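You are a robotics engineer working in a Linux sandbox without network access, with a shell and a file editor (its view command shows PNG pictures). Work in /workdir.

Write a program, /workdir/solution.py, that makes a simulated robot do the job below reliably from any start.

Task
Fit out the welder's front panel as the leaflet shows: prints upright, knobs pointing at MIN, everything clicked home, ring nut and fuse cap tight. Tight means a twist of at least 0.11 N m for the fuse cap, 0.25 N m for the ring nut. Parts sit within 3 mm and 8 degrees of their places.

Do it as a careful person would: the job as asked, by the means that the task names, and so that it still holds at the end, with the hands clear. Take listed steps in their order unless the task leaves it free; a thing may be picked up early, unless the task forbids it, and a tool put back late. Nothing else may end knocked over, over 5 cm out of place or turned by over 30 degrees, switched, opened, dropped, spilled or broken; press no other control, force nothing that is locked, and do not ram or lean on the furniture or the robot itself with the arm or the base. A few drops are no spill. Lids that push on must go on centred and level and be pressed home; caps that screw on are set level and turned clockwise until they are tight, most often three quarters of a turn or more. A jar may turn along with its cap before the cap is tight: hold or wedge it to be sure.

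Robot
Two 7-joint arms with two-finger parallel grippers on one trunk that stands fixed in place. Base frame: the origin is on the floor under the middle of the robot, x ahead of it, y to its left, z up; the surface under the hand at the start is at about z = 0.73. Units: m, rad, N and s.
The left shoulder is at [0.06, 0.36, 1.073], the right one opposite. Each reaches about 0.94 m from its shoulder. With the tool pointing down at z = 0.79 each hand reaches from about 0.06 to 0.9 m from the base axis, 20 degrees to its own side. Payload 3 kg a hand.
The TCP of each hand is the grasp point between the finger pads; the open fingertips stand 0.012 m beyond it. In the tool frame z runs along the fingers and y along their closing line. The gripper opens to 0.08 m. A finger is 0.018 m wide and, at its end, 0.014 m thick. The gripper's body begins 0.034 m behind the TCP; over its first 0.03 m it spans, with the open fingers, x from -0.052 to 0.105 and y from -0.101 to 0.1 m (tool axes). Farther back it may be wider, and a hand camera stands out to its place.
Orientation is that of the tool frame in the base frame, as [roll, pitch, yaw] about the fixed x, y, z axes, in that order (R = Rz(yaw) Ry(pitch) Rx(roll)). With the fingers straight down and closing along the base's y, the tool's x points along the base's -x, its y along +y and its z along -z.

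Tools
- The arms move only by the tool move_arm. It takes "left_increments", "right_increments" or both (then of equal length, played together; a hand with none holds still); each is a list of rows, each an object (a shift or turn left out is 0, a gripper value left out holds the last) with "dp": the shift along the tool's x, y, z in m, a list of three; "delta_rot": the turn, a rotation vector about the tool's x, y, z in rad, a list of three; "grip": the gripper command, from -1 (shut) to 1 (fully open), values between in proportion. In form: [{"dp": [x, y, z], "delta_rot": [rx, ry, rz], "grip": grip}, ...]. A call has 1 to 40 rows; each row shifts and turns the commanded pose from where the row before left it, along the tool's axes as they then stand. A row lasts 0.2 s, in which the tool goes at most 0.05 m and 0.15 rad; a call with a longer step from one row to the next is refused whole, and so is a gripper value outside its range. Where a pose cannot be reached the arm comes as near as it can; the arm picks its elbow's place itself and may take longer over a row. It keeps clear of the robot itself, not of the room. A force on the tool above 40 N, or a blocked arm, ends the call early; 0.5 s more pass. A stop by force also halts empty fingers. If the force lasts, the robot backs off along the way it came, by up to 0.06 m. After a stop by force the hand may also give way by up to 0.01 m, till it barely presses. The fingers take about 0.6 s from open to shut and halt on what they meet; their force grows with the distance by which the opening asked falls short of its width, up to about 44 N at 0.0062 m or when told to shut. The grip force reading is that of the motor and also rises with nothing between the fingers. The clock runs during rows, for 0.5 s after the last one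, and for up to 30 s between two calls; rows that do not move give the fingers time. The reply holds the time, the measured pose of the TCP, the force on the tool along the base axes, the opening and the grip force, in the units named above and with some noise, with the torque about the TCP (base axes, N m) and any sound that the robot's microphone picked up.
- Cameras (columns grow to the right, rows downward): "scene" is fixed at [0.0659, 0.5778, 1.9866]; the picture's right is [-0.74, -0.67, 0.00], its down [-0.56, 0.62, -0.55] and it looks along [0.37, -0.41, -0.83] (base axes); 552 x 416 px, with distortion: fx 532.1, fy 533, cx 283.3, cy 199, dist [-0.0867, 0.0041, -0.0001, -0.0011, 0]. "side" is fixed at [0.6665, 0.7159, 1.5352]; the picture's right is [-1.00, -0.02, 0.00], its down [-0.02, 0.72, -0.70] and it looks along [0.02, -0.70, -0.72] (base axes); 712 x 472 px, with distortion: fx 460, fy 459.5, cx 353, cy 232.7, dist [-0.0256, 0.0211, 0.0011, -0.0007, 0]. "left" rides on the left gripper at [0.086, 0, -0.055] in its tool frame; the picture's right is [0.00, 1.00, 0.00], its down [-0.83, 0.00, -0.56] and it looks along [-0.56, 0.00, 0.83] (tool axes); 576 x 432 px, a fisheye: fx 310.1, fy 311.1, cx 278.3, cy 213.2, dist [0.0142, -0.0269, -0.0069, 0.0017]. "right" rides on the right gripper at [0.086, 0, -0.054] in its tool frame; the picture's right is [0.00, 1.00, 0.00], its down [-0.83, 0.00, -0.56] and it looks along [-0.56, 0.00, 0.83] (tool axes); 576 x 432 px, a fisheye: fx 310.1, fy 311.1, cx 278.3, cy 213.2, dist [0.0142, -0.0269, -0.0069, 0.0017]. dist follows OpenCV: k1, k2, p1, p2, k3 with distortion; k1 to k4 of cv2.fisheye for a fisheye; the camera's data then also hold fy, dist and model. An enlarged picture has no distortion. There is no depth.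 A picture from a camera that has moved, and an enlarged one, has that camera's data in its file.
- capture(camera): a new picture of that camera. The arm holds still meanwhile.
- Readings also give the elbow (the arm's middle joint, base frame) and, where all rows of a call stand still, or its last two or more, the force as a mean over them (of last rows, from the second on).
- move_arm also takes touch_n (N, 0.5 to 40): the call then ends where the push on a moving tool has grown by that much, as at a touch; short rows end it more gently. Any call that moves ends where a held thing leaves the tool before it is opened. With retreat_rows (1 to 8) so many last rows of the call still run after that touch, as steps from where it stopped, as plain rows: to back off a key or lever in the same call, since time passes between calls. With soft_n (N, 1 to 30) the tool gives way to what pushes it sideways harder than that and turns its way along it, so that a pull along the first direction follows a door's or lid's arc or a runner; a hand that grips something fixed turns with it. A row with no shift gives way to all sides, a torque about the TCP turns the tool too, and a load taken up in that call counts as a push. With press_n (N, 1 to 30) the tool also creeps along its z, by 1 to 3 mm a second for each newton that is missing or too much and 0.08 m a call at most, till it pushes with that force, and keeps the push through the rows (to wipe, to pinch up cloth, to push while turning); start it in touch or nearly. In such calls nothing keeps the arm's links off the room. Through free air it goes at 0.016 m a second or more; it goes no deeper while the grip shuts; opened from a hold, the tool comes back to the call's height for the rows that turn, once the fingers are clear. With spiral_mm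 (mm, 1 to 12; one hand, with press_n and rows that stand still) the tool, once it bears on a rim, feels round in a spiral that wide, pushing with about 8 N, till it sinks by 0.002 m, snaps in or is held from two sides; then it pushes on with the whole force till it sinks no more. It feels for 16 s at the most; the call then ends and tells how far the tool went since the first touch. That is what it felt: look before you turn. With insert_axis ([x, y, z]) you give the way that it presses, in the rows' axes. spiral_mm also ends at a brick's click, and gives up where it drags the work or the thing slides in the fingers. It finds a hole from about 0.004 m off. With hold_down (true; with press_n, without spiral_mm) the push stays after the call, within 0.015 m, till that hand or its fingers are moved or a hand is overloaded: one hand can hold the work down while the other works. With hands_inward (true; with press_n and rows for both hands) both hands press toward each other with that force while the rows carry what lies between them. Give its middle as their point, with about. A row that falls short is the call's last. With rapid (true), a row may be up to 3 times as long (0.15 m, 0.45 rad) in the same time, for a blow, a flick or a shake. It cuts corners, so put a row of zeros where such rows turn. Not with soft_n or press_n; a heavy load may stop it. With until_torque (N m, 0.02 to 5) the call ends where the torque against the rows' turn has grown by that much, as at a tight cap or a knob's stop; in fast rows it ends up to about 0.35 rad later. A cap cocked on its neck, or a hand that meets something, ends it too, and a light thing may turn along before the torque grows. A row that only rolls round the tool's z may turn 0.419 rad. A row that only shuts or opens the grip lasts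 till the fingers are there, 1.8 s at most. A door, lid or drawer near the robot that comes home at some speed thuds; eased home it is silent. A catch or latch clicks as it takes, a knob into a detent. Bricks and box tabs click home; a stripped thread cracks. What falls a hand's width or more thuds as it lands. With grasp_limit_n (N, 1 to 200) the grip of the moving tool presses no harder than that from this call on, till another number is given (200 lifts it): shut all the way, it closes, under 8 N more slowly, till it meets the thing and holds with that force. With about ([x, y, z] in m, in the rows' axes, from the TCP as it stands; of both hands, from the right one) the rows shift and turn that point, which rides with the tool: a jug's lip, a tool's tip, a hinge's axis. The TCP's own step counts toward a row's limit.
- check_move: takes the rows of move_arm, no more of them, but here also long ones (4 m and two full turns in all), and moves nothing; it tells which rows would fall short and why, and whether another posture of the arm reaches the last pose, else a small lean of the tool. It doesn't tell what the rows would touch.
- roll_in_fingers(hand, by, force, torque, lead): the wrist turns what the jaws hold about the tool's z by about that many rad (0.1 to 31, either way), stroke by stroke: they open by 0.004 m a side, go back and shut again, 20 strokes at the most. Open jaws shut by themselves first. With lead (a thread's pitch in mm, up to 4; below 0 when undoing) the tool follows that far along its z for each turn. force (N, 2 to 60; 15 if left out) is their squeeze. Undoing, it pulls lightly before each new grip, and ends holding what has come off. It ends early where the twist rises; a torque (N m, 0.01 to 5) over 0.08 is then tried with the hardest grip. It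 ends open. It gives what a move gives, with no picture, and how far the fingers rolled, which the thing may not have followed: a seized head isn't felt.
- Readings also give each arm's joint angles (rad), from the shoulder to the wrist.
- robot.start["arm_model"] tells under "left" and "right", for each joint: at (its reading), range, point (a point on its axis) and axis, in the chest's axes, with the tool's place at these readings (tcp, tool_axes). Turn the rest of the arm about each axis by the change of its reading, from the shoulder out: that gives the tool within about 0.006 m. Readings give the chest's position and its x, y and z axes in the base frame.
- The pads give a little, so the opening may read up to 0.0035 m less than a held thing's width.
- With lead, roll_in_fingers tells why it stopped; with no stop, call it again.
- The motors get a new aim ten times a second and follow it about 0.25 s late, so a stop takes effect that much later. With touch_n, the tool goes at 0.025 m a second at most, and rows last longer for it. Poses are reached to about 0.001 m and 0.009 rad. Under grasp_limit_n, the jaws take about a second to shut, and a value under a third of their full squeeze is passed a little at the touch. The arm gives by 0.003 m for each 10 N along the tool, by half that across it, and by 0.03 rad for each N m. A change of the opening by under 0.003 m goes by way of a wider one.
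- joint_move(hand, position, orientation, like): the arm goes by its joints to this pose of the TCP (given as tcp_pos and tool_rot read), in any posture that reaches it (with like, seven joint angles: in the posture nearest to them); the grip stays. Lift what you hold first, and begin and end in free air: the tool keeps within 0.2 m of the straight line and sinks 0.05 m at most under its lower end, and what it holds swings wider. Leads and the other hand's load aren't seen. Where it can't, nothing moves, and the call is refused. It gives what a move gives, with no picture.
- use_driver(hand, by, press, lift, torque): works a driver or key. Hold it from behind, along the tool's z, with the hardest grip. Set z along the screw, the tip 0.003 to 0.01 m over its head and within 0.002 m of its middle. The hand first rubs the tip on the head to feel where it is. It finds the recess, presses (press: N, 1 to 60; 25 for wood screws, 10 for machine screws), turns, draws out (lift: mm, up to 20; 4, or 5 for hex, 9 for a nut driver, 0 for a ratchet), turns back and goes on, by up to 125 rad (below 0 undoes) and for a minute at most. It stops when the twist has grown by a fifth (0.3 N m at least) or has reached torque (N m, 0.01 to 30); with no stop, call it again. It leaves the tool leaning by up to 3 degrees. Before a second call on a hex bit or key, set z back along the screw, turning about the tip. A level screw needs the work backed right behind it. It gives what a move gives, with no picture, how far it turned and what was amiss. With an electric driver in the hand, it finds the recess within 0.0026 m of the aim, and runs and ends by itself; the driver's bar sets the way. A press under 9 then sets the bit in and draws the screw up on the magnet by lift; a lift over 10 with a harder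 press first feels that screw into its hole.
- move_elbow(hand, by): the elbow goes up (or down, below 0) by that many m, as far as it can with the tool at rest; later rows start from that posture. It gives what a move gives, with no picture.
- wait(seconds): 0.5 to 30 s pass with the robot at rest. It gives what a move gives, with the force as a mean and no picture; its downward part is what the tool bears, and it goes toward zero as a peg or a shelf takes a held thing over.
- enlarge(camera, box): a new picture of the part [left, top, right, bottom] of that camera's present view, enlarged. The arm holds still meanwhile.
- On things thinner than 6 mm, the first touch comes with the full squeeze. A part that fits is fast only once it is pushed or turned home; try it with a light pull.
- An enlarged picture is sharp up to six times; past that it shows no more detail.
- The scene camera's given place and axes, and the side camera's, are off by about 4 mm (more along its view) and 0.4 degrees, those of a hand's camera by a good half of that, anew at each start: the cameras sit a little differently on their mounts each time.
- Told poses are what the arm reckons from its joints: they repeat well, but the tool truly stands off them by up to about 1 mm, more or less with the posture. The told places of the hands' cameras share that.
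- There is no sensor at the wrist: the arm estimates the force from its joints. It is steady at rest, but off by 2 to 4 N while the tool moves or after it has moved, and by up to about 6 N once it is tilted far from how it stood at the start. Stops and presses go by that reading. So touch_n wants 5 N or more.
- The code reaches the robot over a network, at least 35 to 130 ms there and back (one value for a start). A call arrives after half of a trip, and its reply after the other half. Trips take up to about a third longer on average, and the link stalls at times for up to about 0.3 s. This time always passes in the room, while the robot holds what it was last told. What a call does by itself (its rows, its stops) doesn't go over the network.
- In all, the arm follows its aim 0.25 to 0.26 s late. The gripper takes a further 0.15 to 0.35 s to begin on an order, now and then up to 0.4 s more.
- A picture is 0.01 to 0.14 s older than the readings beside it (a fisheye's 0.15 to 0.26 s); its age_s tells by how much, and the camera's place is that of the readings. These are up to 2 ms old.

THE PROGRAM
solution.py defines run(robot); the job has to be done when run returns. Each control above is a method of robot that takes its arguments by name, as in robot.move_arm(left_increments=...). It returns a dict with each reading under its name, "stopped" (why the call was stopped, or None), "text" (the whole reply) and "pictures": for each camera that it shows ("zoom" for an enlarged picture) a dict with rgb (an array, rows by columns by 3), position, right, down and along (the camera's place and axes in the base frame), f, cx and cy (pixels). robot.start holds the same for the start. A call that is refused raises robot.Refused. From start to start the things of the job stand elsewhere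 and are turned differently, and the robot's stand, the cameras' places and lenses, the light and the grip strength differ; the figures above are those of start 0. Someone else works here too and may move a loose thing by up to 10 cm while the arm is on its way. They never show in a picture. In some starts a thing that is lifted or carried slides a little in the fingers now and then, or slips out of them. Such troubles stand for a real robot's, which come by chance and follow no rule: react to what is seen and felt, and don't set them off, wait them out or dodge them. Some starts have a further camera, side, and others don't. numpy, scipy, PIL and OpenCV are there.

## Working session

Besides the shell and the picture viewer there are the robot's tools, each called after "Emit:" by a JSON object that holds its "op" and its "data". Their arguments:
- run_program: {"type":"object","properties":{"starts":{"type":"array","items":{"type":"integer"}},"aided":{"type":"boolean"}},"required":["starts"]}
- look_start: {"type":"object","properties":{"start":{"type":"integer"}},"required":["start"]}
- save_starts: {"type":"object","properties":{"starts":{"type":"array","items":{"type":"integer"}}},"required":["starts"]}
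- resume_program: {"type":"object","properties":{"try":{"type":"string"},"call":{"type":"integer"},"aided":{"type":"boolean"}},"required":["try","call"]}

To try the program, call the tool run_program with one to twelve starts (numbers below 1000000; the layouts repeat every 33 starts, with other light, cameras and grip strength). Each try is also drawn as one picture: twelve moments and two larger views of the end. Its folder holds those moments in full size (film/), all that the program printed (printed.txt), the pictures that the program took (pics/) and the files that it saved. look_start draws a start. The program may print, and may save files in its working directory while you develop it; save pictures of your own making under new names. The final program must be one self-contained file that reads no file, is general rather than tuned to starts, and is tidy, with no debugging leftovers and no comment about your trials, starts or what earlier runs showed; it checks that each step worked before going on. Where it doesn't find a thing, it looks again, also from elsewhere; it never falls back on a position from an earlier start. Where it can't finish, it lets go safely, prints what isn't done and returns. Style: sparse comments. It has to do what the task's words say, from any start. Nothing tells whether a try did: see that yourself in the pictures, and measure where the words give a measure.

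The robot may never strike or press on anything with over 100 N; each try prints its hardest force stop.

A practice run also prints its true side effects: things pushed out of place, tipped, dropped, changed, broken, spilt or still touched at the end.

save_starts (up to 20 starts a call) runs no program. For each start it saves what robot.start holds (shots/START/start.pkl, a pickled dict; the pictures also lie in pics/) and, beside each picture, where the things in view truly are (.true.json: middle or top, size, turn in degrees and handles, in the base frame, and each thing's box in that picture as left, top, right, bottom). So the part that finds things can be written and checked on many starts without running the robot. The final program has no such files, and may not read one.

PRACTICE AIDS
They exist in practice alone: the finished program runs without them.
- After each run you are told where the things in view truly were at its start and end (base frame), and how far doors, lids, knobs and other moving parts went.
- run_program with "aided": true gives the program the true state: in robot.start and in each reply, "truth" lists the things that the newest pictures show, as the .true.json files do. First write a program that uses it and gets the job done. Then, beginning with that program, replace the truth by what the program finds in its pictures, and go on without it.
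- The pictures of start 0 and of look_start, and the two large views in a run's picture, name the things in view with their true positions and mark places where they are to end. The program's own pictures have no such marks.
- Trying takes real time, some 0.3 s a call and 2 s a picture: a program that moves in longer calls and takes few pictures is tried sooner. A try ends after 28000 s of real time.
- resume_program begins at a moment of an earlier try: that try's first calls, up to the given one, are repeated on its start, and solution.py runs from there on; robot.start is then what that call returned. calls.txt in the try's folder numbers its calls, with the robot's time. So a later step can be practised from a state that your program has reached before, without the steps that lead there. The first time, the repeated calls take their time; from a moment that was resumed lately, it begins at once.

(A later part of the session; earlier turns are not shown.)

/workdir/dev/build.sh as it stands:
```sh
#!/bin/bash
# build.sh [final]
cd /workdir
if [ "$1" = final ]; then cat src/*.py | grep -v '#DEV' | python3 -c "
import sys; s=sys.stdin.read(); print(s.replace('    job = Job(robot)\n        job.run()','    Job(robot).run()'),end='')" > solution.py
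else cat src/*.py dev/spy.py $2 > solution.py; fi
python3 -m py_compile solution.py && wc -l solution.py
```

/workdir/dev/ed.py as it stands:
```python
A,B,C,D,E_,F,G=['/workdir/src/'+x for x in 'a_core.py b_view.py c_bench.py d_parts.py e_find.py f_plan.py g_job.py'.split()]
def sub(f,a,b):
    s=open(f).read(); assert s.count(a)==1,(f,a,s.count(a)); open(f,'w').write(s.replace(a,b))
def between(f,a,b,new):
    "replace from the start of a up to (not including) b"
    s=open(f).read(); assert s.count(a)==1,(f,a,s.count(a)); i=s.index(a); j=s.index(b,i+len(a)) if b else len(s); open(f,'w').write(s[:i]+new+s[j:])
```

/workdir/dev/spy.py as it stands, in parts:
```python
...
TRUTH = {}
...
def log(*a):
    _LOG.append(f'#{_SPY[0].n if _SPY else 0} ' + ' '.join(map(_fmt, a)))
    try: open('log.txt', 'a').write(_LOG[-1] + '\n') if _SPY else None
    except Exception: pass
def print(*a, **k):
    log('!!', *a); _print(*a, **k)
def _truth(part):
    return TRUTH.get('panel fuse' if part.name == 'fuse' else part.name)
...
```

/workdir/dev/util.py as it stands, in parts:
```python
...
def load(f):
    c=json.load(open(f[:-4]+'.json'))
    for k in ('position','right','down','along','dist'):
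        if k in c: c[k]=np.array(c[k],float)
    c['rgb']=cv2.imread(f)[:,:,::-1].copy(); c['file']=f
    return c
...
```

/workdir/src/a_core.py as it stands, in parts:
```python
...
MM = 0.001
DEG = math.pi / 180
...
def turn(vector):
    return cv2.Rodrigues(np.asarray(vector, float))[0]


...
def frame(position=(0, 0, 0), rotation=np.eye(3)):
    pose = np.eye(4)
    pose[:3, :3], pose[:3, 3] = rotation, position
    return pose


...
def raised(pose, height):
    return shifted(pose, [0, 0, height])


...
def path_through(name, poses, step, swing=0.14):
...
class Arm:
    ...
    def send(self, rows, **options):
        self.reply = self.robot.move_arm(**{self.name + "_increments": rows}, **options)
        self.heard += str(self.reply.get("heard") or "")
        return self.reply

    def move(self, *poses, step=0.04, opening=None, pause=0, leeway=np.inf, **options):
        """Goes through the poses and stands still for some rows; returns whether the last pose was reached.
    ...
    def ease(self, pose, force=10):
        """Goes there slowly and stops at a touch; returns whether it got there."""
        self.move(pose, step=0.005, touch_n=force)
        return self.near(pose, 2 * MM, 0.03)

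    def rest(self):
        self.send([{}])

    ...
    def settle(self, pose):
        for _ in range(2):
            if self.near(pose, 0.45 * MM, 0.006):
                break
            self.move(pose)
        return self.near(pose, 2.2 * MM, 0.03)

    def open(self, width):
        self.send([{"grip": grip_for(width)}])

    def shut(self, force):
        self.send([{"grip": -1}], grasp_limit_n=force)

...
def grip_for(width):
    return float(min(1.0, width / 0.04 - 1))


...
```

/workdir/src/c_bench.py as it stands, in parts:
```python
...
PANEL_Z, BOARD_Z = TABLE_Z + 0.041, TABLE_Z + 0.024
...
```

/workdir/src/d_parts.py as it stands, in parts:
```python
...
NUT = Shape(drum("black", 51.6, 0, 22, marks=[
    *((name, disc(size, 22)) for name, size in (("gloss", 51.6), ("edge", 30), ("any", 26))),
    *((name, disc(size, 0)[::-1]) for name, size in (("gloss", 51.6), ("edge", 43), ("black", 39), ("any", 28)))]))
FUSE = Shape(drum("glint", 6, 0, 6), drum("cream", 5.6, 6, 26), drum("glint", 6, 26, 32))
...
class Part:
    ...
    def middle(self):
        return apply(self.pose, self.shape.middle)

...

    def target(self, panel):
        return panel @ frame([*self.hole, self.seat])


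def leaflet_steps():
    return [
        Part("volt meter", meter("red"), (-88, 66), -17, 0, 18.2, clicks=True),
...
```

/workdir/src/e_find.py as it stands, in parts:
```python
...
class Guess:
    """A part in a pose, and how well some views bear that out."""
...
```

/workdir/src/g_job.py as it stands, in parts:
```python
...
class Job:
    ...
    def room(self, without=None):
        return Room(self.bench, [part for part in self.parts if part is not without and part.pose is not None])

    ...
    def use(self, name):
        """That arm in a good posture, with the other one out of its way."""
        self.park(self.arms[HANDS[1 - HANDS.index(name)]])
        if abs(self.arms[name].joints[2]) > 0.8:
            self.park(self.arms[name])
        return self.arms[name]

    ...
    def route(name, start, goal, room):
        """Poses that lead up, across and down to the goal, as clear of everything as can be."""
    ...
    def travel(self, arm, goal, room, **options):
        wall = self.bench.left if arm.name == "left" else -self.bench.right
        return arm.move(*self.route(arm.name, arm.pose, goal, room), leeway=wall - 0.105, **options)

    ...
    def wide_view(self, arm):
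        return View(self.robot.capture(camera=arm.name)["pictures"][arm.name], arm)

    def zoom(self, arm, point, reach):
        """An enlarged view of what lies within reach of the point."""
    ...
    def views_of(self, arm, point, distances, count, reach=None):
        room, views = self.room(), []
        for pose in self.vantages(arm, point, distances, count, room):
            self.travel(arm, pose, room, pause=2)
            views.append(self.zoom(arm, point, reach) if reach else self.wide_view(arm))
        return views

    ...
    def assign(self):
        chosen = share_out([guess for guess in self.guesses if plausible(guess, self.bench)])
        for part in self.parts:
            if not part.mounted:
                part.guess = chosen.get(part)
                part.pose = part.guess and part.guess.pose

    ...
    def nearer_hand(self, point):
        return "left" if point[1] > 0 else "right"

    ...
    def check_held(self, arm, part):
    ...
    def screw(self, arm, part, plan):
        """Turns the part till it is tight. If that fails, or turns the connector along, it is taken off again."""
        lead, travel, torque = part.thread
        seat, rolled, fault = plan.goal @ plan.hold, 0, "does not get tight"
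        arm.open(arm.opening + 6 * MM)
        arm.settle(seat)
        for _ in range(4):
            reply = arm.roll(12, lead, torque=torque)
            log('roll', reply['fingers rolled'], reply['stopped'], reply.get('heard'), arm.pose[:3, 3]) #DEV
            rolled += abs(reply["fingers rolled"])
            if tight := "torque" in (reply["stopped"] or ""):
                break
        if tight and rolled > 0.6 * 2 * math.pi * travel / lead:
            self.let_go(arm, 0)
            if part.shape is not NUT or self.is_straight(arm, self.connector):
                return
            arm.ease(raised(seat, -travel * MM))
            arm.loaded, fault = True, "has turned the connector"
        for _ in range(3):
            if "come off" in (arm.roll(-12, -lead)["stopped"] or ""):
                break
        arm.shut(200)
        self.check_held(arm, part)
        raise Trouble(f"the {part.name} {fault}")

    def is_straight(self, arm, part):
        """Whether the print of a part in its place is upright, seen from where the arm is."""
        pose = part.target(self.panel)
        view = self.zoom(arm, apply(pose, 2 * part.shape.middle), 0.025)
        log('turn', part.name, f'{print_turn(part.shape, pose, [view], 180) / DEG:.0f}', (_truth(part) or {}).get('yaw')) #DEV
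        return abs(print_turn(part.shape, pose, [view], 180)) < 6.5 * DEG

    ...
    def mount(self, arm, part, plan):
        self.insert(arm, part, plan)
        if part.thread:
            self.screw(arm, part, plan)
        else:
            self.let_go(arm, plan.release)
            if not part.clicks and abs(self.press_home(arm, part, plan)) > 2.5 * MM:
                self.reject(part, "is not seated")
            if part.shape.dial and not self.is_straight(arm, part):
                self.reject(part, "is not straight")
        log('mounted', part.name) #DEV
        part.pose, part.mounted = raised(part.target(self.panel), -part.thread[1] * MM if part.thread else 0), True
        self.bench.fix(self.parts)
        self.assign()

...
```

```bash
cd /workdir; cp -r src /tmp/src_bak7; cat > /tmp/e1.py <<'E'
exec(open('/workdir/dev/ed.py').read())
sub(D,'''    def target(self, panel):
        return panel @ frame([*self.hole, self.seat])
''','''    def target(self, panel):
        return panel @ frame([*self.hole, self.seat])

    def home(self, panel):
        return raised(self.target(panel), -self.thread[1] * MM if self.thread else 0)
''')
sub(G,'''        """Turns the part till it is tight. If that fails, or turns the connector along, it is taken off again."""''',
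'''        """Turns the part till it is tight. If that fails, or leaves a print askew, it is taken off again."""''')
sub(G,'''            if part.shape is not NUT or self.is_straight(arm, self.connector):
                return
            arm.ease(raised(seat, -travel * MM))
            arm.loaded, fault = True, "has turned the connector"
''','''            printed, most = (self.connector, 6.5) if part.shape is NUT else (part, 8 if part.troubles < 3 else 180)
            if self.is_straight(arm, printed, most):
                return
            arm.ease(raised(seat, -travel * MM))
            arm.loaded, fault = True, f"went on with the {printed.name} askew"
''')
sub(G,'''    def is_straight(self, arm, part):
        """Whether the print of a part in its place is upright, seen from where the arm is."""
        pose = part.target(self.panel)''','''    def is_straight(self, arm, part, most=6.5):
        """Whether the print of a part in its place is upright within so many degrees, seen from where the arm is."""
        pose = part.home(self.panel)''')
sub(G,"180)) < 6.5 * DEG","180)) <= most * DEG")
sub(G,"part.pose, part.mounted = raised(part.target(self.panel), -part.thread[1] * MM if part.thread else 0), True","part.pose, part.mounted = part.home(self.panel), True")
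E
python3 /tmp/e1.py
cat > dev/x4.py <<'E'

# ---- fuse drops: data for the change search; and the cap's print
_carry, _handle, _fit = Job.carry, Job.handle, Job.fit_parts
def fit_parts(self):
    self.rng = np.random.default_rng(int(self.robot.start['pictures']['scene']['rgb'].sum())); self.drops = 0; self.ref = None
    for p in self.parts:
        if p.name not in ('fuse', 'fuse cap'): p.skip = True
    return _fit(self)
Job.fit_parts = fit_parts
_choose = Job.choose
def choose(self, part):
    if part.shape is FUSE and self.drops < 4:
        xy = (part.middle[:2] + part.target(self.panel)[:2, 3]) / 2
        self.ref = xy, self.views_of(self.use(self.nearer_hand(xy)), np.r_[xy, BOARD_Z], (0.33, 0.38), 3, 0.15)
        log('REF', xy)
    return _choose(self, part)
Job.choose = choose
def carry(self, arm, part, goal):
    if part.shape is FUSE and self.drops < 4:
        self.drops += 1
        path = path_through(arm.name, [arm.pose, *self.route(arm.name, arm.pose, goal, self.room())], 0.03)
        k = int(self.rng.integers(1, len(path)))
        if k > 2: arm.move(*path[1:k - 1], leeway=(self.bench.left if arm.name == 'left' else -self.bench.right) - 0.105)
        rows = Arm.rows([arm.pose] + path[max(k - 1, 1):k + 2]) or [{}]
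        rows[0]['grip'] = grip_for(arm.opening + 0.014)
        arm.send(rows); arm.rest(); arm.shut(200)
        log('DROP', part.name, arm.pose[:3, 3])
        self.dropped = True
        self.check_held(arm, part)
    return _carry(self, arm, part, goal)
Job.carry = carry
def handle(self, part):
    if getattr(self, 'dropped', False):
        self.dropped = False
        xy, before = self.ref
        arm = self.use(before[0].arm.name); TRUTH.pop('panel fuse', None)
        for view in before:
            self.travel(arm, view.tool, self.room(), pause=2); arm.settle(view.tool); self.zoom(arm, np.r_[xy, BOARD_Z], 0.15)
        t = _truth(part); log('AGAIN', t)
        if t is None: self.wide_view(arm); t = _truth(part); log('WIDE', t)
        if t is None: part.skip = True; return
        self.guesses = [g for g in self.guesses if g.part is not part]
        self.guesses.append(Guess(part, FUSE, frame(np.array(t['centre']) - turn([1.5, 0, 0]) @ FUSE.middle, turn([1.5, 0, 0])))); self.assign()
    if part.shape is FUSE and part.troubles > self.drops + 1: part.skip = True; return
    if part.shape is FUSE: part.troubles = min(part.troubles, 4) 
    return _handle(self, part)
Job.handle = handle
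_straight = Job.is_straight
def is_straight(self, arm, part, most=6.5):
    ok = _straight(self, arm, part, most)
    return ok and (part.troubles > 0 or self.rng.random() < 0.5)
Job.is_straight = is_straight
E
dev/build.sh dev dev/x4.py; python3 - <<'E'
import pickle
d=pickle.load(open('/workdir/runs/027_start166/data.pkl','rb'))
print([p['truth']['panel fuse'] for p in d['pics'] if p['n']>690 and 'panel fuse' in p['truth']][0])
E
```

```text
2513 solution.py
{'name': 'panel fuse', 'centre': [0.633, -0.14, 0.773], 'size': [0.006, 0.006, 0.032], 'yaw': -52.0, 'tilt': 90, 'foot_top_z': [0.769, 0.777]}
```

Emit:
{"op": "run_program", "data": {"starts": [300,302,304,307,310,313,316,319,322,325], "aided": true}}

```text
start 300: the program ran to its end; ended at 1042 s after 438 calls; force stops 0; side effects: none; picture: runs/032_start300/film.png
truly, at the start (base frame, m): insulating bush middle [0.438, -0.261, 0.741], turned -32.0 degrees; torch connector middle [0.573, -0.532, 0.748], turned -155.0 degrees; panel fuse middle [0.589, -0.323, 0.75], turned -94.0 degrees; volt meter middle [0.45, -0.021, 0.742], turned -168.0 degrees; amp meter middle [0.593, 0.402, 0.742], turned -114.0 degrees; gas rocker middle [0.488, 0.044, 0.745], turned -119.0 degrees; power rocker middle [0.791, 0.292, 0.745], turned 175.0 degrees; voltage knob middle [0.578, 0.152, 0.763], turned 0.0 degrees; speed knob middle [0.578, 0.309, 0.763], turned -90.0 degrees; ready lens middle [0.461, -0.197, 0.745], turned 125.0 degrees; overheat lens middle [0.501, -0.276, 0.745], turned 30.0 degrees; minus terminal middle [0.788, 0.11, 0.745], turned -119.0 degrees; plus terminal middle [0.853, 0.38, 0.745], turned -175.0 degrees; ring nut middle [0.734, -0.366, 0.765], turned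 -94.0 degrees; fuse cap middle [0.581, -0.43, 0.765], turned -94.0 degrees; control parts board middle [0.65, 0.23, 0.742], turned -90.0 degrees
truly, at the end (base frame, m): insulating bush middle [0.438, -0.261, 0.741], turned -32.0 degrees; torch connector middle [0.573, -0.532, 0.748], turned -155.0 degrees; panel fuse middle [0.605, -0.174, 0.774], turned -176.0 degrees; volt meter middle [0.45, -0.021, 0.742], turned -168.0 degrees; amp meter middle [0.593, 0.402, 0.742], turned -114.0 degrees; gas rocker middle [0.488, 0.044, 0.745], turned -119.0 degrees; power rocker middle [0.791, 0.292, 0.745], turned 175.0 degrees; voltage knob middle [0.578, 0.152, 0.763], turned 0.0 degrees; speed knob middle [0.578, 0.309, 0.763], turned -90.0 degrees; ready lens middle [0.461, -0.197, 0.745], turned 125.0 degrees; overheat lens middle [0.501, -0.276, 0.745], turned 30.0 degrees; minus terminal middle [0.788, 0.11, 0.745], turned -119.0 degrees; plus terminal middle [0.853, 0.38, 0.745], turned -175.0 degrees; ring nut middle [0.734, -0.366, 0.765], turned -94.0 degrees; fuse cap middle [0.604, -0.174, 0.784], turned -87.0 degrees
the fuse slipped out of the fingers
the fuse slipped out of the fingers
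the fuse slipped out of the fingers
the fuse slipped out of the fingers
the fingers do not get to the fuse
there is no way to take the fuse
the fuse cap went on with the fuse cap askew
the fuse cap has moved
not done: volt meter, amp meter, gas rocker, power rocker, ready lens, overheat lens, insulating bush, torch connector, ring nut, plus terminal, minus terminal, voltage knob, speed knob
elbow -0.490 wall -0.628 j4 2.74 calls 438 clock 1042 real 1411

start 302: the program ran to its end; ended at 1101 s after 559 calls; force stops 1, the hardest at 40 N; side effects: none; picture: runs/032_start302/film.png
truly, at the start (base frame, m): insulating bush middle [0.407, -0.554, 0.741], turned -31.0 degrees; torch connector middle [0.85, -0.43, 0.748], turned 129.0 degrees; panel fuse middle [0.573, -0.43, 0.75], turned -89.0 degrees; volt meter middle [0.507, -0.195, 0.744], turned -104.0 degrees; amp meter middle [0.435, 0.159, 0.742], turned -106.0 degrees; gas rocker middle [0.499, 0.029, 0.745], turned 38.0 degrees; power rocker middle [0.867, 0.167, 0.745], turned 137.0 degrees; voltage knob middle [0.574, 0.006, 0.743], turned -166.0 degrees; speed knob middle [0.577, 0.136, 0.763], turned -34.0 degrees; ready lens middle [0.418, -0.265, 0.745], turned -1.0 degrees; overheat lens middle [0.426, -0.498, 0.745], turned -154.0 degrees; minus terminal middle [0.848, 0.11, 0.745], turned 110.0 degrees; plus terminal middle [0.891, 0.23, 0.745], turned 153.0 degrees; ring nut middle [0.696, -0.463, 0.765], turned 167.0 degrees; fuse cap middle [0.574, -0.537, 0.765], turned -89.0 degrees; control parts board middle [0.65, 0.13, 0.742], turned -90.0 degrees
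truly, at the end (base frame, m): insulating bush middle [0.407, -0.554, 0.741], turned -31.0 degrees; torch connector middle [0.85, -0.43, 0.748], turned 129.0 degrees; panel fuse middle [0.412, -0.025, 0.733], turned -9.0 degrees; volt meter middle [0.507, -0.195, 0.744], turned -104.0 degrees; amp meter middle [0.435, 0.159, 0.742], turned -106.0 degrees; gas rocker middle [0.499, 0.029, 0.745], turned 38.0 degrees; power rocker middle [0.867, 0.167, 0.745], turned 137.0 degrees; voltage knob middle [0.491, -0.051, 0.739], turned -69.0 degrees; speed knob middle [0.577, 0.136, 0.763], turned -34.0 degrees; ready lens middle [0.418, -0.265, 0.745], turned -1.0 degrees; overheat lens middle [0.426, -0.498, 0.745], turned -154.0 degrees; minus terminal middle [0.848, 0.11, 0.745], turned 110.0 degrees; plus terminal middle [0.891, 0.23, 0.745], turned 153.0 degrees; ring nut middle [0.696, -0.463, 0.765], turned 168.0 degrees; fuse cap middle [0.585, -0.261, 0.781], turned -23.0 degrees
the fuse slipped out of the fingers
the fuse slipped out of the fingers
the fuse slipped out of the fingers
the fuse has moved
the fuse has moved
the fuse cap cannot be carried there
the fuse cap went on with the fuse cap askew
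the fuse cap slipped out of the fingers
the fuse cap has moved
the fingers missed the fuse cap
the fingers missed the fuse cap
the fingers missed the fuse cap
not done: the fuse cap
not done: volt meter, amp meter, gas rocker, power rocker, ready lens, overheat lens, insulating bush, torch connector, ring nut, fuse, fuse cap, plus terminal, minus terminal, voltage knob, speed knob
elbow -0.618 wall -0.728 j4 2.77 calls 559 clock 1101 real 1427

start 304: the program ran to its end; ended at 584 s after 272 calls; force stops 0; side effects: none; picture: runs/032_start304/film.png
truly, at the start (base frame, m): insulating bush middle [0.871, -0.479, 0.741], turned 126.0 degrees; torch connector middle [0.484, -0.281, 0.748], turned 15.0 degrees; panel fuse middle [0.589, -0.446, 0.75], turned -93.0 degrees; volt meter middle [0.575, -0.029, 0.742], turned 86.0 degrees; amp meter middle [0.468, -0.196, 0.742], turned -9.0 degrees; gas rocker middle [0.527, 0.186, 0.745], turned -172.0 degrees; power rocker middle [0.471, 0.155, 0.745], turned -104.0 degrees; voltage knob middle [0.628, 0.052, 0.763], turned 0.0 degrees; speed knob middle [0.628, 0.209, 0.763], turned -90.0 degrees; ready lens middle [0.814, -0.403, 0.745], turned -100.0 degrees; overheat lens middle [0.553, -0.229, 0.745], turned -107.0 degrees; minus terminal middle [0.644, 0.306, 0.745], turned -146.0 degrees; plus terminal middle [0.764, 0.288, 0.745], turned 3.0 degrees; ring nut middle [0.726, -0.484, 0.765], turned -93.0 degrees; fuse cap middle [0.584, -0.552, 0.765], turned -93.0 degrees; control parts board middle [0.7, 0.13, 0.742], turned -90.0 degrees
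truly, at the end (base frame, m): insulating bush middle [0.871, -0.479, 0.741], turned 126.0 degrees; torch connector middle [0.484, -0.281, 0.748], turned 15.0 degrees; panel fuse middle [0.666, -0.32, 0.741], turned 91.0 degrees; volt meter middle [0.575, -0.029, 0.742], turned 86.0 degrees; amp meter middle [0.468, -0.196, 0.742], turned -9.0 degrees; gas rocker middle [0.527, 0.186, 0.745], turned -172.0 degrees; power rocker middle [0.471, 0.155, 0.745], turned -104.0 degrees; voltage knob middle [0.628, 0.052, 0.763], turned 0.0 degrees; speed knob middle [0.628, 0.209, 0.763], turned -90.0 degrees; ready lens middle [0.814, -0.403, 0.745], turned -100.0 degrees; overheat lens middle [0.553, -0.229, 0.745], turned -107.0 degrees; minus terminal middle [0.644, 0.306, 0.745], turned -146.0 degrees; plus terminal middle [0.764, 0.288, 0.745], turned 3.0 degrees; ring nut middle [0.726, -0.484, 0.765], turned -93.0 degrees; fuse cap middle [0.654, -0.274, 0.784], turned -85.0 degrees
the fuse slipped out of the fingers
the fingers missed the fuse
the fuse slipped out of the fingers
the fuse slipped out of the fingers
there is no way to take the fuse
not done: volt meter, amp meter, gas rocker, power rocker, ready lens, overheat lens, insulating bush, torch connector, ring nut, fuse, plus terminal, minus terminal, voltage knob, speed knob
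elbow -0.555 wall -0.730 j4 2.75 calls 272 clock 584 real 815

start 307: the program ran to its end; ended at 2366 s after 1126 calls; force stops 1, the hardest at 40 N; side effects: none; picture: runs/032_start307/film.png
truly, at the start (base frame, m): insulating bush middle [0.545, -0.595, 0.741], turned -62.0 degrees; torch connector middle [0.487, -0.125, 0.748], turned -25.0 degrees; panel fuse middle [0.551, -0.368, 0.75], turned -95.0 degrees; volt meter middle [0.42, -0.062, 0.742], turned 70.0 degrees; amp meter middle [0.47, 0.239, 0.742], turned -21.0 degrees; gas rocker middle [0.651, 0.073, 0.745], turned 91.0 degrees; power rocker middle [0.754, 0.057, 0.745], turned -3.0 degrees; voltage knob middle [0.571, 0.071, 0.743], turned -158.0 degrees; speed knob middle [0.573, 0.268, 0.763], turned -88.0 degrees; ready lens middle [0.468, -0.426, 0.745], turned -28.0 degrees; overheat lens middle [0.425, -0.146, 0.745], turned -130.0 degrees; minus terminal middle [0.498, 0.079, 0.745], turned 99.0 degrees; plus terminal middle [0.803, 0.121, 0.745], turned -41.0 degrees; ring nut middle [0.686, -0.41, 0.765], turned -95.0 degrees; fuse cap middle [0.547, -0.425, 0.765], turned -60.0 degrees; torch parts board middle [0.624, -0.405, 0.742], turned -95.0 degrees
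truly, at the end (base frame, m): insulating bush middle [0.545, -0.595, 0.741], turned -62.0 degrees; torch connector middle [0.487, -0.125, 0.748], turned -25.0 degrees; panel fuse middle [0.602, -0.298, 0.733], turned -91.0 degrees; volt meter middle [0.42, -0.062, 0.742], turned 70.0 degrees; amp meter middle [0.47, 0.239, 0.742], turned -21.0 degrees; gas rocker middle [0.651, 0.073, 0.745], turned 91.0 degrees; power rocker middle [0.754, 0.057, 0.745], turned -3.0 degrees; voltage knob middle [0.395, 0.057, 0.744], turned -34.0 degrees; speed knob middle [0.573, 0.268, 0.763], turned -88.0 degrees; ready lens middle [0.468, -0.426, 0.745], turned -28.0 degrees; overheat lens middle [0.425, -0.146, 0.745], turned -130.0 degrees; minus terminal middle [0.498, 0.079, 0.745], turned 99.0 degrees; plus terminal middle [0.803, 0.121, 0.745], turned -41.0 degrees; ring nut middle [0.686, -0.41, 0.765], turned -95.0 degrees; fuse cap middle [0.604, -0.224, 0.784], turned -90.0 degrees
the fuse slipped out of the fingers
the fuse slipped out of the fingers
there is no way to take the fuse
there is no way to take the fuse
the fuse cap cannot be carried there
the fuse cap went on with the fuse cap askew
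the fuse cap cannot be carried there
the fuse cap went on with the fuse cap askew
the fuse cap cannot be carried there
the fuse cap went on with the fuse cap askew
not done: volt meter, amp meter, gas rocker, power rocker, ready lens, overheat lens, insulating bush, torch connector, ring nut, fuse, plus terminal, minus terminal, voltage knob, speed knob
elbow -0.581 wall -0.680 j4 2.79 calls 1126 clock 2366 real 3041

start 310: the program ran to its end; ended at 808 s after 415 calls; force stops 0; side effects: none; picture: runs/032_start310/film.png
truly, at the start (base frame, m): insulating bush middle [0.399, -0.277, 0.741], turned 26.0 degrees; torch connector middle [0.511, -0.125, 0.748], turned 109.0 degrees; panel fuse middle [0.634, -0.301, 0.75], turned -78.0 degrees; volt meter middle [0.459, 0.086, 0.742], turned -89.0 degrees; amp meter middle [0.677, 0.51, 0.742], turned -34.0 degrees; gas rocker middle [0.795, 0.059, 0.745], turned -168.0 degrees; power rocker middle [0.501, 0.517, 0.745], turned -103.0 degrees; voltage knob middle [0.616, 0.204, 0.744], turned 145.0 degrees; speed knob middle [0.56, 0.415, 0.763], turned -30.0 degrees; ready lens middle [0.648, -0.154, 0.745], turned -175.0 degrees; overheat lens middle [0.507, 0.139, 0.745], turned 39.0 degrees; minus terminal middle [0.791, 0.231, 0.745], turned -115.0 degrees; plus terminal middle [0.423, 0.156, 0.745], turned -123.0 degrees; ring nut middle [0.776, -0.301, 0.765], turned -78.0 degrees; fuse cap middle [0.656, -0.405, 0.765], turned -78.0 degrees; control parts board middle [0.65, 0.33, 0.742], turned -90.0 degrees
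truly, at the end (base frame, m): insulating bush middle [0.399, -0.277, 0.741], turned 26.0 degrees; torch connector middle [0.511, -0.125, 0.748], turned 109.0 degrees; panel fuse middle [0.614, -0.146, 0.733], turned 51.0 degrees; volt meter middle [0.459, 0.086, 0.742], turned -89.0 degrees; amp meter middle [0.677, 0.51, 0.742], turned -34.0 degrees; gas rocker middle [0.795, 0.059, 0.745], turned -168.0 degrees; power rocker middle [0.501, 0.517, 0.745], turned -103.0 degrees; voltage knob middle [0.616, 0.204, 0.744], turned 145.0 degrees; speed knob middle [0.56, 0.415, 0.763], turned -30.0 degrees; ready lens middle [0.648, -0.154, 0.745], turned -175.0 degrees; overheat lens middle [0.507, 0.139, 0.745], turned 39.0 degrees; minus terminal middle [0.791, 0.231, 0.745], turned -115.0 degrees; plus terminal middle [0.423, 0.156, 0.745], turned -123.0 degrees; ring nut middle [0.776, -0.301, 0.765], turned -78.0 degrees; fuse cap middle [0.604, -0.074, 0.784], turned -88.0 degrees
the fuse slipped out of the fingers
the fingers missed the fuse
the fuse slipped out of the fingers
the fuse has moved
not done: volt meter, amp meter, gas rocker, power rocker, ready lens, overheat lens, insulating bush, torch connector, ring nut, fuse, plus terminal, minus terminal, voltage knob, speed knob
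elbow -0.398 wall -0.530 j4 2.74 calls 415 clock 808 real 1191

start 313: the program ran to its end; ended at 835 s after 365 calls; force stops 0; side effects: none; picture: runs/032_start313/film.png
truly, at the start (base frame, m): insulating bush middle [0.486, -0.261, 0.741], turned 100.0 degrees; torch connector middle [0.475, -0.046, 0.748], turned 16.0 degrees; panel fuse middle [0.562, -0.326, 0.75], turned -88.0 degrees; volt meter middle [0.492, 0.432, 0.742], turned -161.0 degrees; amp meter middle [0.839, 0.331, 0.742], turned 17.0 degrees; gas rocker middle [0.418, 0.079, 0.745], turned 104.0 degrees; power rocker middle [0.888, 0.149, 0.745], turned 156.0 degrees; voltage knob middle [0.578, 0.152, 0.763], turned 0.0 degrees; speed knob middle [0.584, 0.329, 0.763], turned 127.0 degrees; ready lens middle [0.777, -0.297, 0.745], turned -19.0 degrees; overheat lens middle [0.431, -0.27, 0.745], turned 44.0 degrees; minus terminal middle [0.657, 0.402, 0.745], turned -164.0 degrees; plus terminal middle [0.512, 0.344, 0.745], turned 81.0 degrees; ring nut middle [0.702, -0.351, 0.765], turned -88.0 degrees; fuse cap middle [0.574, -0.414, 0.765], turned 41.0 degrees; control parts board middle [0.65, 0.23, 0.742], turned -90.0 degrees
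truly, at the end (base frame, m): insulating bush middle [0.486, -0.261, 0.741], turned 100.0 degrees; torch connector middle [0.475, -0.046, 0.748], turned 16.0 degrees; volt meter middle [0.492, 0.432, 0.742], turned -161.0 degrees; amp meter middle [0.839, 0.331, 0.742], turned 17.0 degrees; gas rocker middle [0.418, 0.079, 0.745], turned 104.0 degrees; power rocker middle [0.888, 0.149, 0.745], turned 156.0 degrees; voltage knob middle [0.578, 0.152, 0.763], turned 0.0 degrees; speed knob middle [0.584, 0.329, 0.763], turned 127.0 degrees; ready lens middle [0.777, -0.297, 0.745], turned -19.0 degrees; overheat lens middle [0.431, -0.27, 0.745], turned 44.0 degrees; minus terminal middle [0.657, 0.402, 0.745], turned -164.0 degrees; plus terminal middle [0.512, 0.344, 0.745], turned 81.0 degrees; ring nut middle [0.701, -0.351, 0.765], turned -88.0 degrees; fuse cap middle [0.604, -0.174, 0.784], turned -95.0 degrees
the fuse slipped out of the fingers
the fuse slipped out of the fingers
the fuse slipped out of the fingers
the fuse slipped out of the fingers
the fuse cap went on with the fuse cap askew
not done: volt meter, amp meter, gas rocker, power rocker, ready lens, overheat lens, insulating bush, torch connector, ring nut, plus terminal, minus terminal, voltage knob, speed knob
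elbow -0.492 wall -0.628 j4 2.70 calls 365 clock 835 real 1167

start 316: the program ran to its end; ended at 1115 s after 387 calls; force stops 0; side effects: none; picture: runs/032_start316/film.png
truly, at the start (base frame, m): insulating bush middle [0.483, -0.323, 0.741], turned 166.0 degrees; torch connector middle [0.536, -0.437, 0.748], turned 6.0 degrees; panel fuse middle [0.662, -0.466, 0.75], turned -85.0 degrees; volt meter middle [0.887, 0.08, 0.742], turned 159.0 degrees; amp meter middle [0.898, 0.227, 0.742], turned -146.0 degrees; gas rocker middle [0.823, 0.179, 0.745], turned -168.0 degrees; power rocker middle [0.65, 0.288, 0.745], turned -89.0 degrees; voltage knob middle [0.63, -0.006, 0.747], turned 142.0 degrees; speed knob middle [0.61, 0.191, 0.763], turned -87.0 degrees; ready lens middle [0.739, -0.652, 0.745], turned -139.0 degrees; overheat lens middle [0.674, -0.349, 0.745], turned 18.0 degrees; minus terminal middle [0.523, 0.052, 0.745], turned -106.0 degrees; plus terminal middle [0.496, -0.225, 0.745], turned -176.0 degrees; ring nut middle [0.817, -0.501, 0.765], turned -19.0 degrees; fuse cap middle [0.671, -0.572, 0.765], turned -85.0 degrees; control parts board middle [0.686, 0.117, 0.742], turned -87.0 degrees
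truly, at the end (base frame, m): insulating bush middle [0.483, -0.323, 0.741], turned 166.0 degrees; torch connector middle [0.536, -0.437, 0.748], turned 6.0 degrees; volt meter middle [0.887, 0.08, 0.742], turned 159.0 degrees; amp meter middle [0.898, 0.227, 0.742], turned -146.0 degrees; gas rocker middle [0.823, 0.179, 0.745], turned -168.0 degrees; power rocker middle [0.65, 0.288, 0.745], turned -89.0 degrees; voltage knob middle [0.63, -0.006, 0.747], turned 142.0 degrees; speed knob middle [0.61, 0.191, 0.763], turned -87.0 degrees; ready lens middle [0.739, -0.652, 0.745], turned -139.0 degrees; overheat lens middle [0.674, -0.349, 0.745], turned 18.0 degrees; minus terminal middle [0.523, 0.052, 0.745], turned -106.0 degrees; plus terminal middle [0.496, -0.225, 0.745], turned -176.0 degrees; ring nut middle [0.817, -0.501, 0.765], turned -19.0 degrees; fuse cap middle [0.654, -0.274, 0.784], turned -93.0 degrees
the fuse slipped out of the fingers
the fuse slipped out of the fingers
the fuse slipped out of the fingers
the fuse slipped out of the fingers
the fuse cap went on with the fuse cap askew
the fuse cap went on with the fuse cap askew
not done: volt meter, amp meter, gas rocker, power rocker, ready lens, overheat lens, insulating bush, torch connector, ring nut, plus terminal, minus terminal, voltage knob, speed knob
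elbow -0.528 wall -0.730 j4 2.75 calls 387 clock 1115 real 1484

start 319: the program ran to its end; ended at 424 s after 204 calls; force stops 0; side effects: none; picture: runs/032_start319/film.png
truly, at the start (base frame, m): insulating bush middle [0.546, -0.466, 0.741], turned -67.0 degrees; torch connector middle [0.623, -0.303, 0.748], turned 33.0 degrees; panel fuse middle [0.719, -0.327, 0.75], turned -85.0 degrees; volt meter middle [0.589, 0.004, 0.742], turned -23.0 degrees; amp meter middle [0.517, 0.103, 0.742], turned 118.0 degrees; gas rocker middle [0.573, -0.073, 0.745], turned -166.0 degrees; power rocker middle [0.842, 0.387, 0.745], turned 169.0 degrees; voltage knob middle [0.691, 0.105, 0.743], turned -3.0 degrees; speed knob middle [0.704, 0.212, 0.763], turned -110.0 degrees; ready lens middle [0.754, -0.503, 0.745], turned 45.0 degrees; overheat lens middle [0.566, -0.366, 0.745], turned 151.0 degrees; minus terminal middle [0.899, 0.37, 0.745], turned -154.0 degrees; plus terminal middle [0.56, 0.251, 0.745], turned -140.0 degrees; ring nut middle [0.86, -0.347, 0.765], turned -85.0 degrees; fuse cap middle [0.728, -0.434, 0.765], turned -85.0 degrees; control parts board middle [0.761, 0.219, 0.742], turned -95.0 degrees
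truly, at the end (base frame, m): insulating bush middle [0.546, -0.466, 0.741], turned -67.0 degrees; torch connector middle [0.623, -0.303, 0.748], turned 33.0 degrees; panel fuse middle [0.693, -0.246, 0.733], turned 20.0 degrees; volt meter middle [0.589, 0.004, 0.742], turned -23.0 degrees; amp meter middle [0.517, 0.103, 0.742], turned 118.0 degrees; gas rocker middle [0.573, -0.073, 0.745], turned -166.0 degrees; power rocker middle [0.842, 0.387, 0.745], turned 169.0 degrees; voltage knob middle [0.691, 0.105, 0.743], turned -3.0 degrees; speed knob middle [0.704, 0.212, 0.763], turned -110.0 degrees; ready lens middle [0.754, -0.503, 0.745], turned 45.0 degrees; overheat lens middle [0.566, -0.366, 0.745], turned 151.0 degrees; minus terminal middle [0.899, 0.37, 0.745], turned -154.0 degrees; plus terminal middle [0.56, 0.251, 0.745], turned -140.0 degrees; ring nut middle [0.859, -0.347, 0.765], turned -85.0 degrees; fuse cap middle [0.704, -0.174, 0.784], turned -90.0 degrees
the fuse slipped out of the fingers
the fingers missed the fuse
there is no way to take the fuse
not done: volt meter, amp meter, gas rocker, power rocker, ready lens, overheat lens, insulating bush, torch connector, ring nut, fuse, plus terminal, minus terminal, voltage knob, speed knob
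elbow -0.476 wall -0.630 j4 2.54 calls 204 clock 424 real 691

start 322: the program ran to its end; ended at 542 s after 258 calls; force stops 0; side effects: none; picture: runs/032_start322/film.png
truly, at the start (base frame, m): insulating bush middle [0.564, -0.548, 0.741], turned -16.0 degrees; torch connector middle [0.49, -0.27, 0.748], turned 113.0 degrees; panel fuse middle [0.677, -0.418, 0.75], turned -90.0 degrees; volt meter middle [0.576, -0.242, 0.742], turned -87.0 degrees; amp meter middle [0.616, 0.277, 0.742], turned 129.0 degrees; gas rocker middle [0.911, 0.293, 0.745], turned 30.0 degrees; power rocker middle [0.502, -0.099, 0.745], turned -20.0 degrees; voltage knob middle [0.7, 0.054, 0.763], turned 70.0 degrees; speed knob middle [0.732, 0.224, 0.763], turned -96.0 degrees; ready lens middle [0.681, -0.599, 0.745], turned 57.0 degrees; overheat lens middle [0.896, -0.486, 0.745], turned 45.0 degrees; minus terminal middle [0.545, 0.099, 0.745], turned -31.0 degrees; plus terminal middle [0.639, 0.177, 0.745], turned 95.0 degrees; ring nut middle [0.816, -0.449, 0.765], turned -90.0 degrees; fuse cap middle [0.677, -0.525, 0.765], turned -90.0 degrees; control parts board middle [0.796, 0.139, 0.742], turned -96.0 degrees
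truly, at the end (base frame, m): insulating bush middle [0.564, -0.548, 0.741], turned -16.0 degrees; torch connector middle [0.49, -0.27, 0.748], turned 113.0 degrees; panel fuse middle [0.681, -0.299, 0.773], turned -80.0 degrees; volt meter middle [0.576, -0.242, 0.742], turned -87.0 degrees; amp meter middle [0.616, 0.277, 0.742], turned 129.0 degrees; gas rocker middle [0.911, 0.293, 0.745], turned 30.0 degrees; power rocker middle [0.502, -0.099, 0.745], turned -20.0 degrees; voltage knob middle [0.7, 0.054, 0.763], turned 70.0 degrees; speed knob middle [0.732, 0.224, 0.763], turned -96.0 degrees; ready lens middle [0.681, -0.599, 0.745], turned 57.0 degrees; overheat lens middle [0.896, -0.486, 0.745], turned 45.0 degrees; minus terminal middle [0.545, 0.099, 0.745], turned -31.0 degrees; plus terminal middle [0.639, 0.177, 0.745], turned 95.0 degrees; ring nut middle [0.816, -0.449, 0.765], turned -90.0 degrees; fuse cap middle [0.704, -0.274, 0.784], turned -86.0 degrees
the fuse slipped out of the fingers
the fuse slipped out of the fingers
the fuse slipped out of the fingers
there is no way to take the fuse
there is no way to take the fuse
not done: volt meter, amp meter, gas rocker, power rocker, ready lens, overheat lens, insulating bush, torch connector, ring nut, fuse, plus terminal, minus terminal, voltage knob, speed knob
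elbow -0.521 wall -0.728 j4 2.81 calls 258 clock 542 real 835

start 325: the program ran to its end; ended at 1054 s after 422 calls; force stops 0; side effects: none; picture: runs/032_start325/film.png
truly, at the start (base frame, m): insulating bush middle [0.554, -0.164, 0.741], turned -27.0 degrees; torch connector middle [0.476, -0.203, 0.748], turned 170.0 degrees; panel fuse middle [0.657, -0.335, 0.75], turned -83.0 degrees; volt meter middle [0.882, 0.348, 0.742], turned -100.0 degrees; amp meter middle [0.881, 0.268, 0.742], turned -104.0 degrees; gas rocker middle [0.456, 0.024, 0.745], turned 171.0 degrees; power rocker middle [0.46, 0.117, 0.745], turned 126.0 degrees; voltage knob middle [0.627, 0.195, 0.763], turned 1.0 degrees; speed knob middle [0.634, 0.371, 0.763], turned 157.0 degrees; ready lens middle [0.599, -0.506, 0.745], turned -169.0 degrees; overheat lens middle [0.556, -0.024, 0.745], turned -71.0 degrees; minus terminal middle [0.524, 0.323, 0.745], turned 59.0 degrees; plus terminal middle [0.69, 0.451, 0.745], turned -68.0 degrees; ring nut middle [0.798, -0.349, 0.765], turned -83.0 degrees; fuse cap middle [0.67, -0.441, 0.765], turned -83.0 degrees; control parts board middle [0.697, 0.275, 0.742], turned -89.0 degrees
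truly, at the end (base frame, m): insulating bush middle [0.554, -0.164, 0.741], turned -27.0 degrees; torch connector middle [0.476, -0.203, 0.748], turned 170.0 degrees; panel fuse middle [0.571, -0.127, 0.733], turned -11.0 degrees; volt meter middle [0.882, 0.348, 0.742], turned -100.0 degrees; amp meter middle [0.881, 0.268, 0.742], turned -104.0 degrees; gas rocker middle [0.456, 0.024, 0.745], turned 171.0 degrees; power rocker middle [0.46, 0.117, 0.745], turned 126.0 degrees; voltage knob middle [0.627, 0.195, 0.763], turned 1.0 degrees; speed knob middle [0.634, 0.371, 0.763], turned 157.0 degrees; ready lens middle [0.599, -0.506, 0.745], turned -169.0 degrees; overheat lens middle [0.556, -0.024, 0.745], turned -71.0 degrees; minus terminal middle [0.524, 0.323, 0.745], turned 59.0 degrees; plus terminal middle [0.69, 0.451, 0.745], turned -68.0 degrees; ring nut middle [0.798, -0.349, 0.765], turned -83.0 degrees; fuse cap middle [0.654, -0.124, 0.784], turned -89.0 degrees
the fuse slipped out of the fingers
the fuse has moved
the fuse slipped out of the fingers
there is no way to take the fuse
the fuse cap went on with the fuse cap askew
the fuse cap slipped out of the fingers
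not done: volt meter, amp meter, gas rocker, power rocker, ready lens, overheat lens, insulating bush, torch connector, ring nut, fuse, plus terminal, minus terminal, voltage knob, speed knob
elbow -0.450 wall -0.580 j4 2.69 calls 422 clock 1054 real 1529
```

```bash
cd /workdir; for s in 300 302 304 307 310 313 316 319 322 325; do echo "== $s"; grep -E "turn fuse cap|!! .*cap|plan fuse cap|in hand fuse cap" runs/032_start$s/log.txt | cut -c1-170; done
```

```text
== 300
#342 plan fuse cap right final 0.2 pitch 0 at [0.0 0.0 22.0] w 22 open 34 rel 34 goal [0.6045 -0.1736 0.7754] tilt 0
#352 in hand fuse cap [[-0.0959 -0.3012 0.9], tilt, 0, yaw, -96]
#364 turn fuse cap 16 -75
#375 !! the fuse cap went on with the fuse cap askew
#384 plan fuse cap right final 0.2 pitch 0 at [0.0 0.0 22.0] w 22 open 34 rel 34 goal [0.6045 -0.1736 0.7754] tilt 0
#387 !! the fuse cap has moved
#414 plan fuse cap right final 0.2 pitch 0 at [0.0 0.0 22.0] w 22 open 34 rel 34 goal [0.6045 -0.1736 0.7754] tilt 0
#424 in hand fuse cap [[-1.0 -1.4 -0.2], tilt, 0, yaw, -97]
#436 turn fuse cap 3 -87
== 302
#253 plan fuse cap right final 0.2 pitch 0 at [0.0 0.0 22.0] w 22 open 34 rel 34 goal [0.6044 -0.274 0.7751] tilt 0
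#266 in hand fuse cap [[0.5522 -0.4738 -0.0004], tilt, 1, yaw, -96]
#278 turn fuse cap 4 -86
#429 !! the fuse cap cannot be carried there
#432 !! the fuse cap went on with the fuse cap askew
#471 plan fuse cap right stage 15.8 pitch 85 at [0.0 8.0 4.0] w 22 open 34 rel 34 goal [0.4103 -0.14 0.7412] tilt 90
#481 !! the fuse cap slipped out of the fingers
#499 plan fuse cap left stage 15.1 pitch 104 at [-0.2 3.9 10.5] w 22 open 34 rel 34 goal [0.4096 -0.1391 0.7462] tilt 104
#501 !! the fuse cap has moved
#512 plan fuse cap right final 0.3 pitch 0 at [0.0 0.0 22.0] w 22 open 34 rel 34 goal [0.6044 -0.274 0.7751] tilt 0
#521 !! the fingers missed the fuse cap
#530 plan fuse cap right final 0.3 pitch 0 at [0.0 0.0 22.0] w 22 open 34 rel 34 goal [0.6044 -0.274 0.7751] tilt 0
#540 !! the fingers missed the fuse cap
#549 plan fuse cap right final 0.4 pitch 0 at [0.0 0.0 22.0] w 22 open 34 rel 34 goal [0.6044 -0.274 0.7751] tilt 0
#557 !! the fingers missed the fuse cap
#557 !! not done: the fuse cap
#559 !! not done: volt meter, amp meter, gas rocker, power rocker, ready lens, overheat lens, insulating bush, torch connector, ring nut, fuse, fuse cap, plus terminal, m
== 304
#247 plan fuse cap right final 0.2 pitch 0 at [0.0 0.0 22.0] w 22 open 34 rel 34 goal [0.6547 -0.2746 0.7753] tilt 0
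#260 in hand fuse cap [[-1.007 0.8153 0.4], tilt, 0, yaw, -96]
#270 turn fuse cap 6 -85
== 307
#207 plan fuse cap right final 0.2 pitch 0 at [0.0 0.0 22.0] w 22 open 34 rel 34 goal [0.6051 -0.2242 0.7749] tilt 0
#218 in hand fuse cap [[-0.0431 0.545 0.5998], tilt, 1, yaw, -96]
#228 turn fuse cap 5 -86
#404 !! the fuse cap cannot be carried there
#407 !! the fuse cap went on with the fuse cap askew
#503 plan fuse cap right final 0.2 pitch 0 at [0.0 0.0 22.0] w 22 open 34 rel 34 goal [0.6051 -0.2242 0.7749] tilt 0
#516 in hand fuse cap [[1.1 0.2 -2.0], tilt, 1, yaw, -97]
#528 turn fuse cap 9 -82
#704 !! the fuse cap cannot be carried there
#707 !! the fuse cap went on with the fuse cap askew
#755 plan fuse cap right stage 24.4 pitch 107 at [-3.2 4.8 14.3] w 30 open 34 rel 42 goal [0.3888 0.0443 0.7469] tilt 107
#830 plan fuse cap right final 0.4 pitch 0 at [0.0 0.0 22.0] w 22 open 34 rel 34 goal [0.6051 -0.2242 0.7749] tilt 0
#843 in hand fuse cap [[0.6 -0.1 -4.0], tilt, 1, yaw, -109]
#854 turn fuse cap -11 -102
#1005 !! the fuse cap cannot be carried there
#1008 !! the fuse cap went on with the fuse cap askew
#1098 plan fuse cap right final 0.8 pitch 0 at [0.0 0.0 22.0] w 22 open 34 rel 34 goal [0.6051 -0.2242 0.7749] tilt 0
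#1112 in hand fuse cap [[-0.415 0.1073 -0.5], tilt, 0, yaw, -97]
#1124 turn fuse cap 1 -90
== 310
#385 plan fuse cap right final 0.2 pitch 0 at [0.0 0.0 22.0] w 22 open 34 rel 34 goal [0.6045 -0.0743 0.7751] tilt 0
#402 in hand fuse cap [[-0.7 0.7 1.6], tilt, 0, yaw, -97]
#413 turn fuse cap 2 -88
== 313
#298 plan fuse cap right final 0.3 pitch 0 at [0.0 0.0 22.0] w 22 open 34 rel 34 goal [0.6043 -0.1736 0.7751] tilt 0
#309 in hand fuse cap [[-0.8305 0.0695 1.2], tilt, 0, yaw, -96]
#320 turn fuse cap 5 -86
#331 !! the fuse cap went on with the fuse cap askew
#340 plan fuse cap left final 0.2 pitch 0 at [0.0 0.0 22.0] w 22 open 34 rel 34 goal [0.6054 -0.1743 0.7752] tilt 0
#353 in hand fuse cap [[-0.8971 0.1783 0.6], tilt, 1, yaw, -97]
#363 turn fuse cap -4 -95
== 316
#274 plan fuse cap right final 0.2 pitch 0 at [0.0 0.0 22.0] w 22 open 34 rel 34 goal [0.6545 -0.2741 0.7754] tilt 0
#288 in hand fuse cap [[-1.7 -1.4 -0.2], tilt, 1, yaw, -97]
#300 turn fuse cap 4 -87
#311 !! the fuse cap went on with the fuse cap askew
#320 plan fuse cap right final 0.3 pitch 0 at [0.0 0.0 22.0] w 22 open 34 rel 34 goal [0.6545 -0.2741 0.7754] tilt 0
#331 in hand fuse cap [[0.8138 -0.1906 0.2], tilt, 0, yaw, -96]
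#343 turn fuse cap 171 81
#353 !! the fuse cap went on with the fuse cap askew
#362 plan fuse cap right final 0.2 pitch 0 at [0.0 0.0 22.0] w 22 open 34 rel 34 goal [0.6545 -0.2741 0.7754] tilt 0
#373 in hand fuse cap [[-0.7957 -0.7586 -0.4002], tilt, 0, yaw, -96]
#385 turn fuse cap -3 -93
== 319
#177 plan fuse cap right final 0.2 pitch 0 at [0.0 0.0 22.0] w 22 open 34 rel 34 goal [0.7043 -0.1746 0.7752] tilt 0
#191 in hand fuse cap [[-0.4217 -0.0916 0.9997], tilt, 0, yaw, -97]
#202 turn fuse cap 1 -90
== 322
#232 plan fuse cap right final 0.2 pitch 0 at [0.0 0.0 22.0] w 22 open 34 rel 34 goal [0.7038 -0.2733 0.775] tilt 0
#244 in hand fuse cap [[-0.2378 -0.7366 0.3998], tilt, 0, yaw, -97]
#256 turn fuse cap 5 -86
== 325
#231 plan fuse cap right final 0.2 pitch 0 at [0.0 0.0 22.0] w 22 open 34 rel 34 goal [0.654 -0.1241 0.7749] tilt 0
#245 in hand fuse cap [[0.8235 -0.1782 -0.6], tilt, 0, yaw, -97]
#257 turn fuse cap -6 -97
#270 !! the fuse cap went on with the fuse cap askew
#279 plan fuse cap left final 0.3 pitch 0 at [0.0 0.0 22.0] w 22 open 34 rel 34 goal [0.6526 -0.1234 0.7749] tilt 0
#292 in hand fuse cap [[-2.2 -0.0 0.6], tilt, 0, yaw, -97]
#307 !! the fuse cap slipped out of the fingers
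#379 plan fuse cap left stage 7.0 pitch 65 at [-4.0 6.9 20.0] w 22 open 34 rel 29 goal [0.444 -0.08 0.7319] tilt 10
#398 plan fuse cap left final 0.2 pitch 0 at [0.0 0.0 22.0] w 22 open 34 rel 34 goal [0.6526 -0.1234 0.7749] tilt 0
#409 in hand fuse cap [[-0.4891 -0.4919 0.1994], tilt, 1, yaw, -101]
#420 turn fuse cap 1 -89
```

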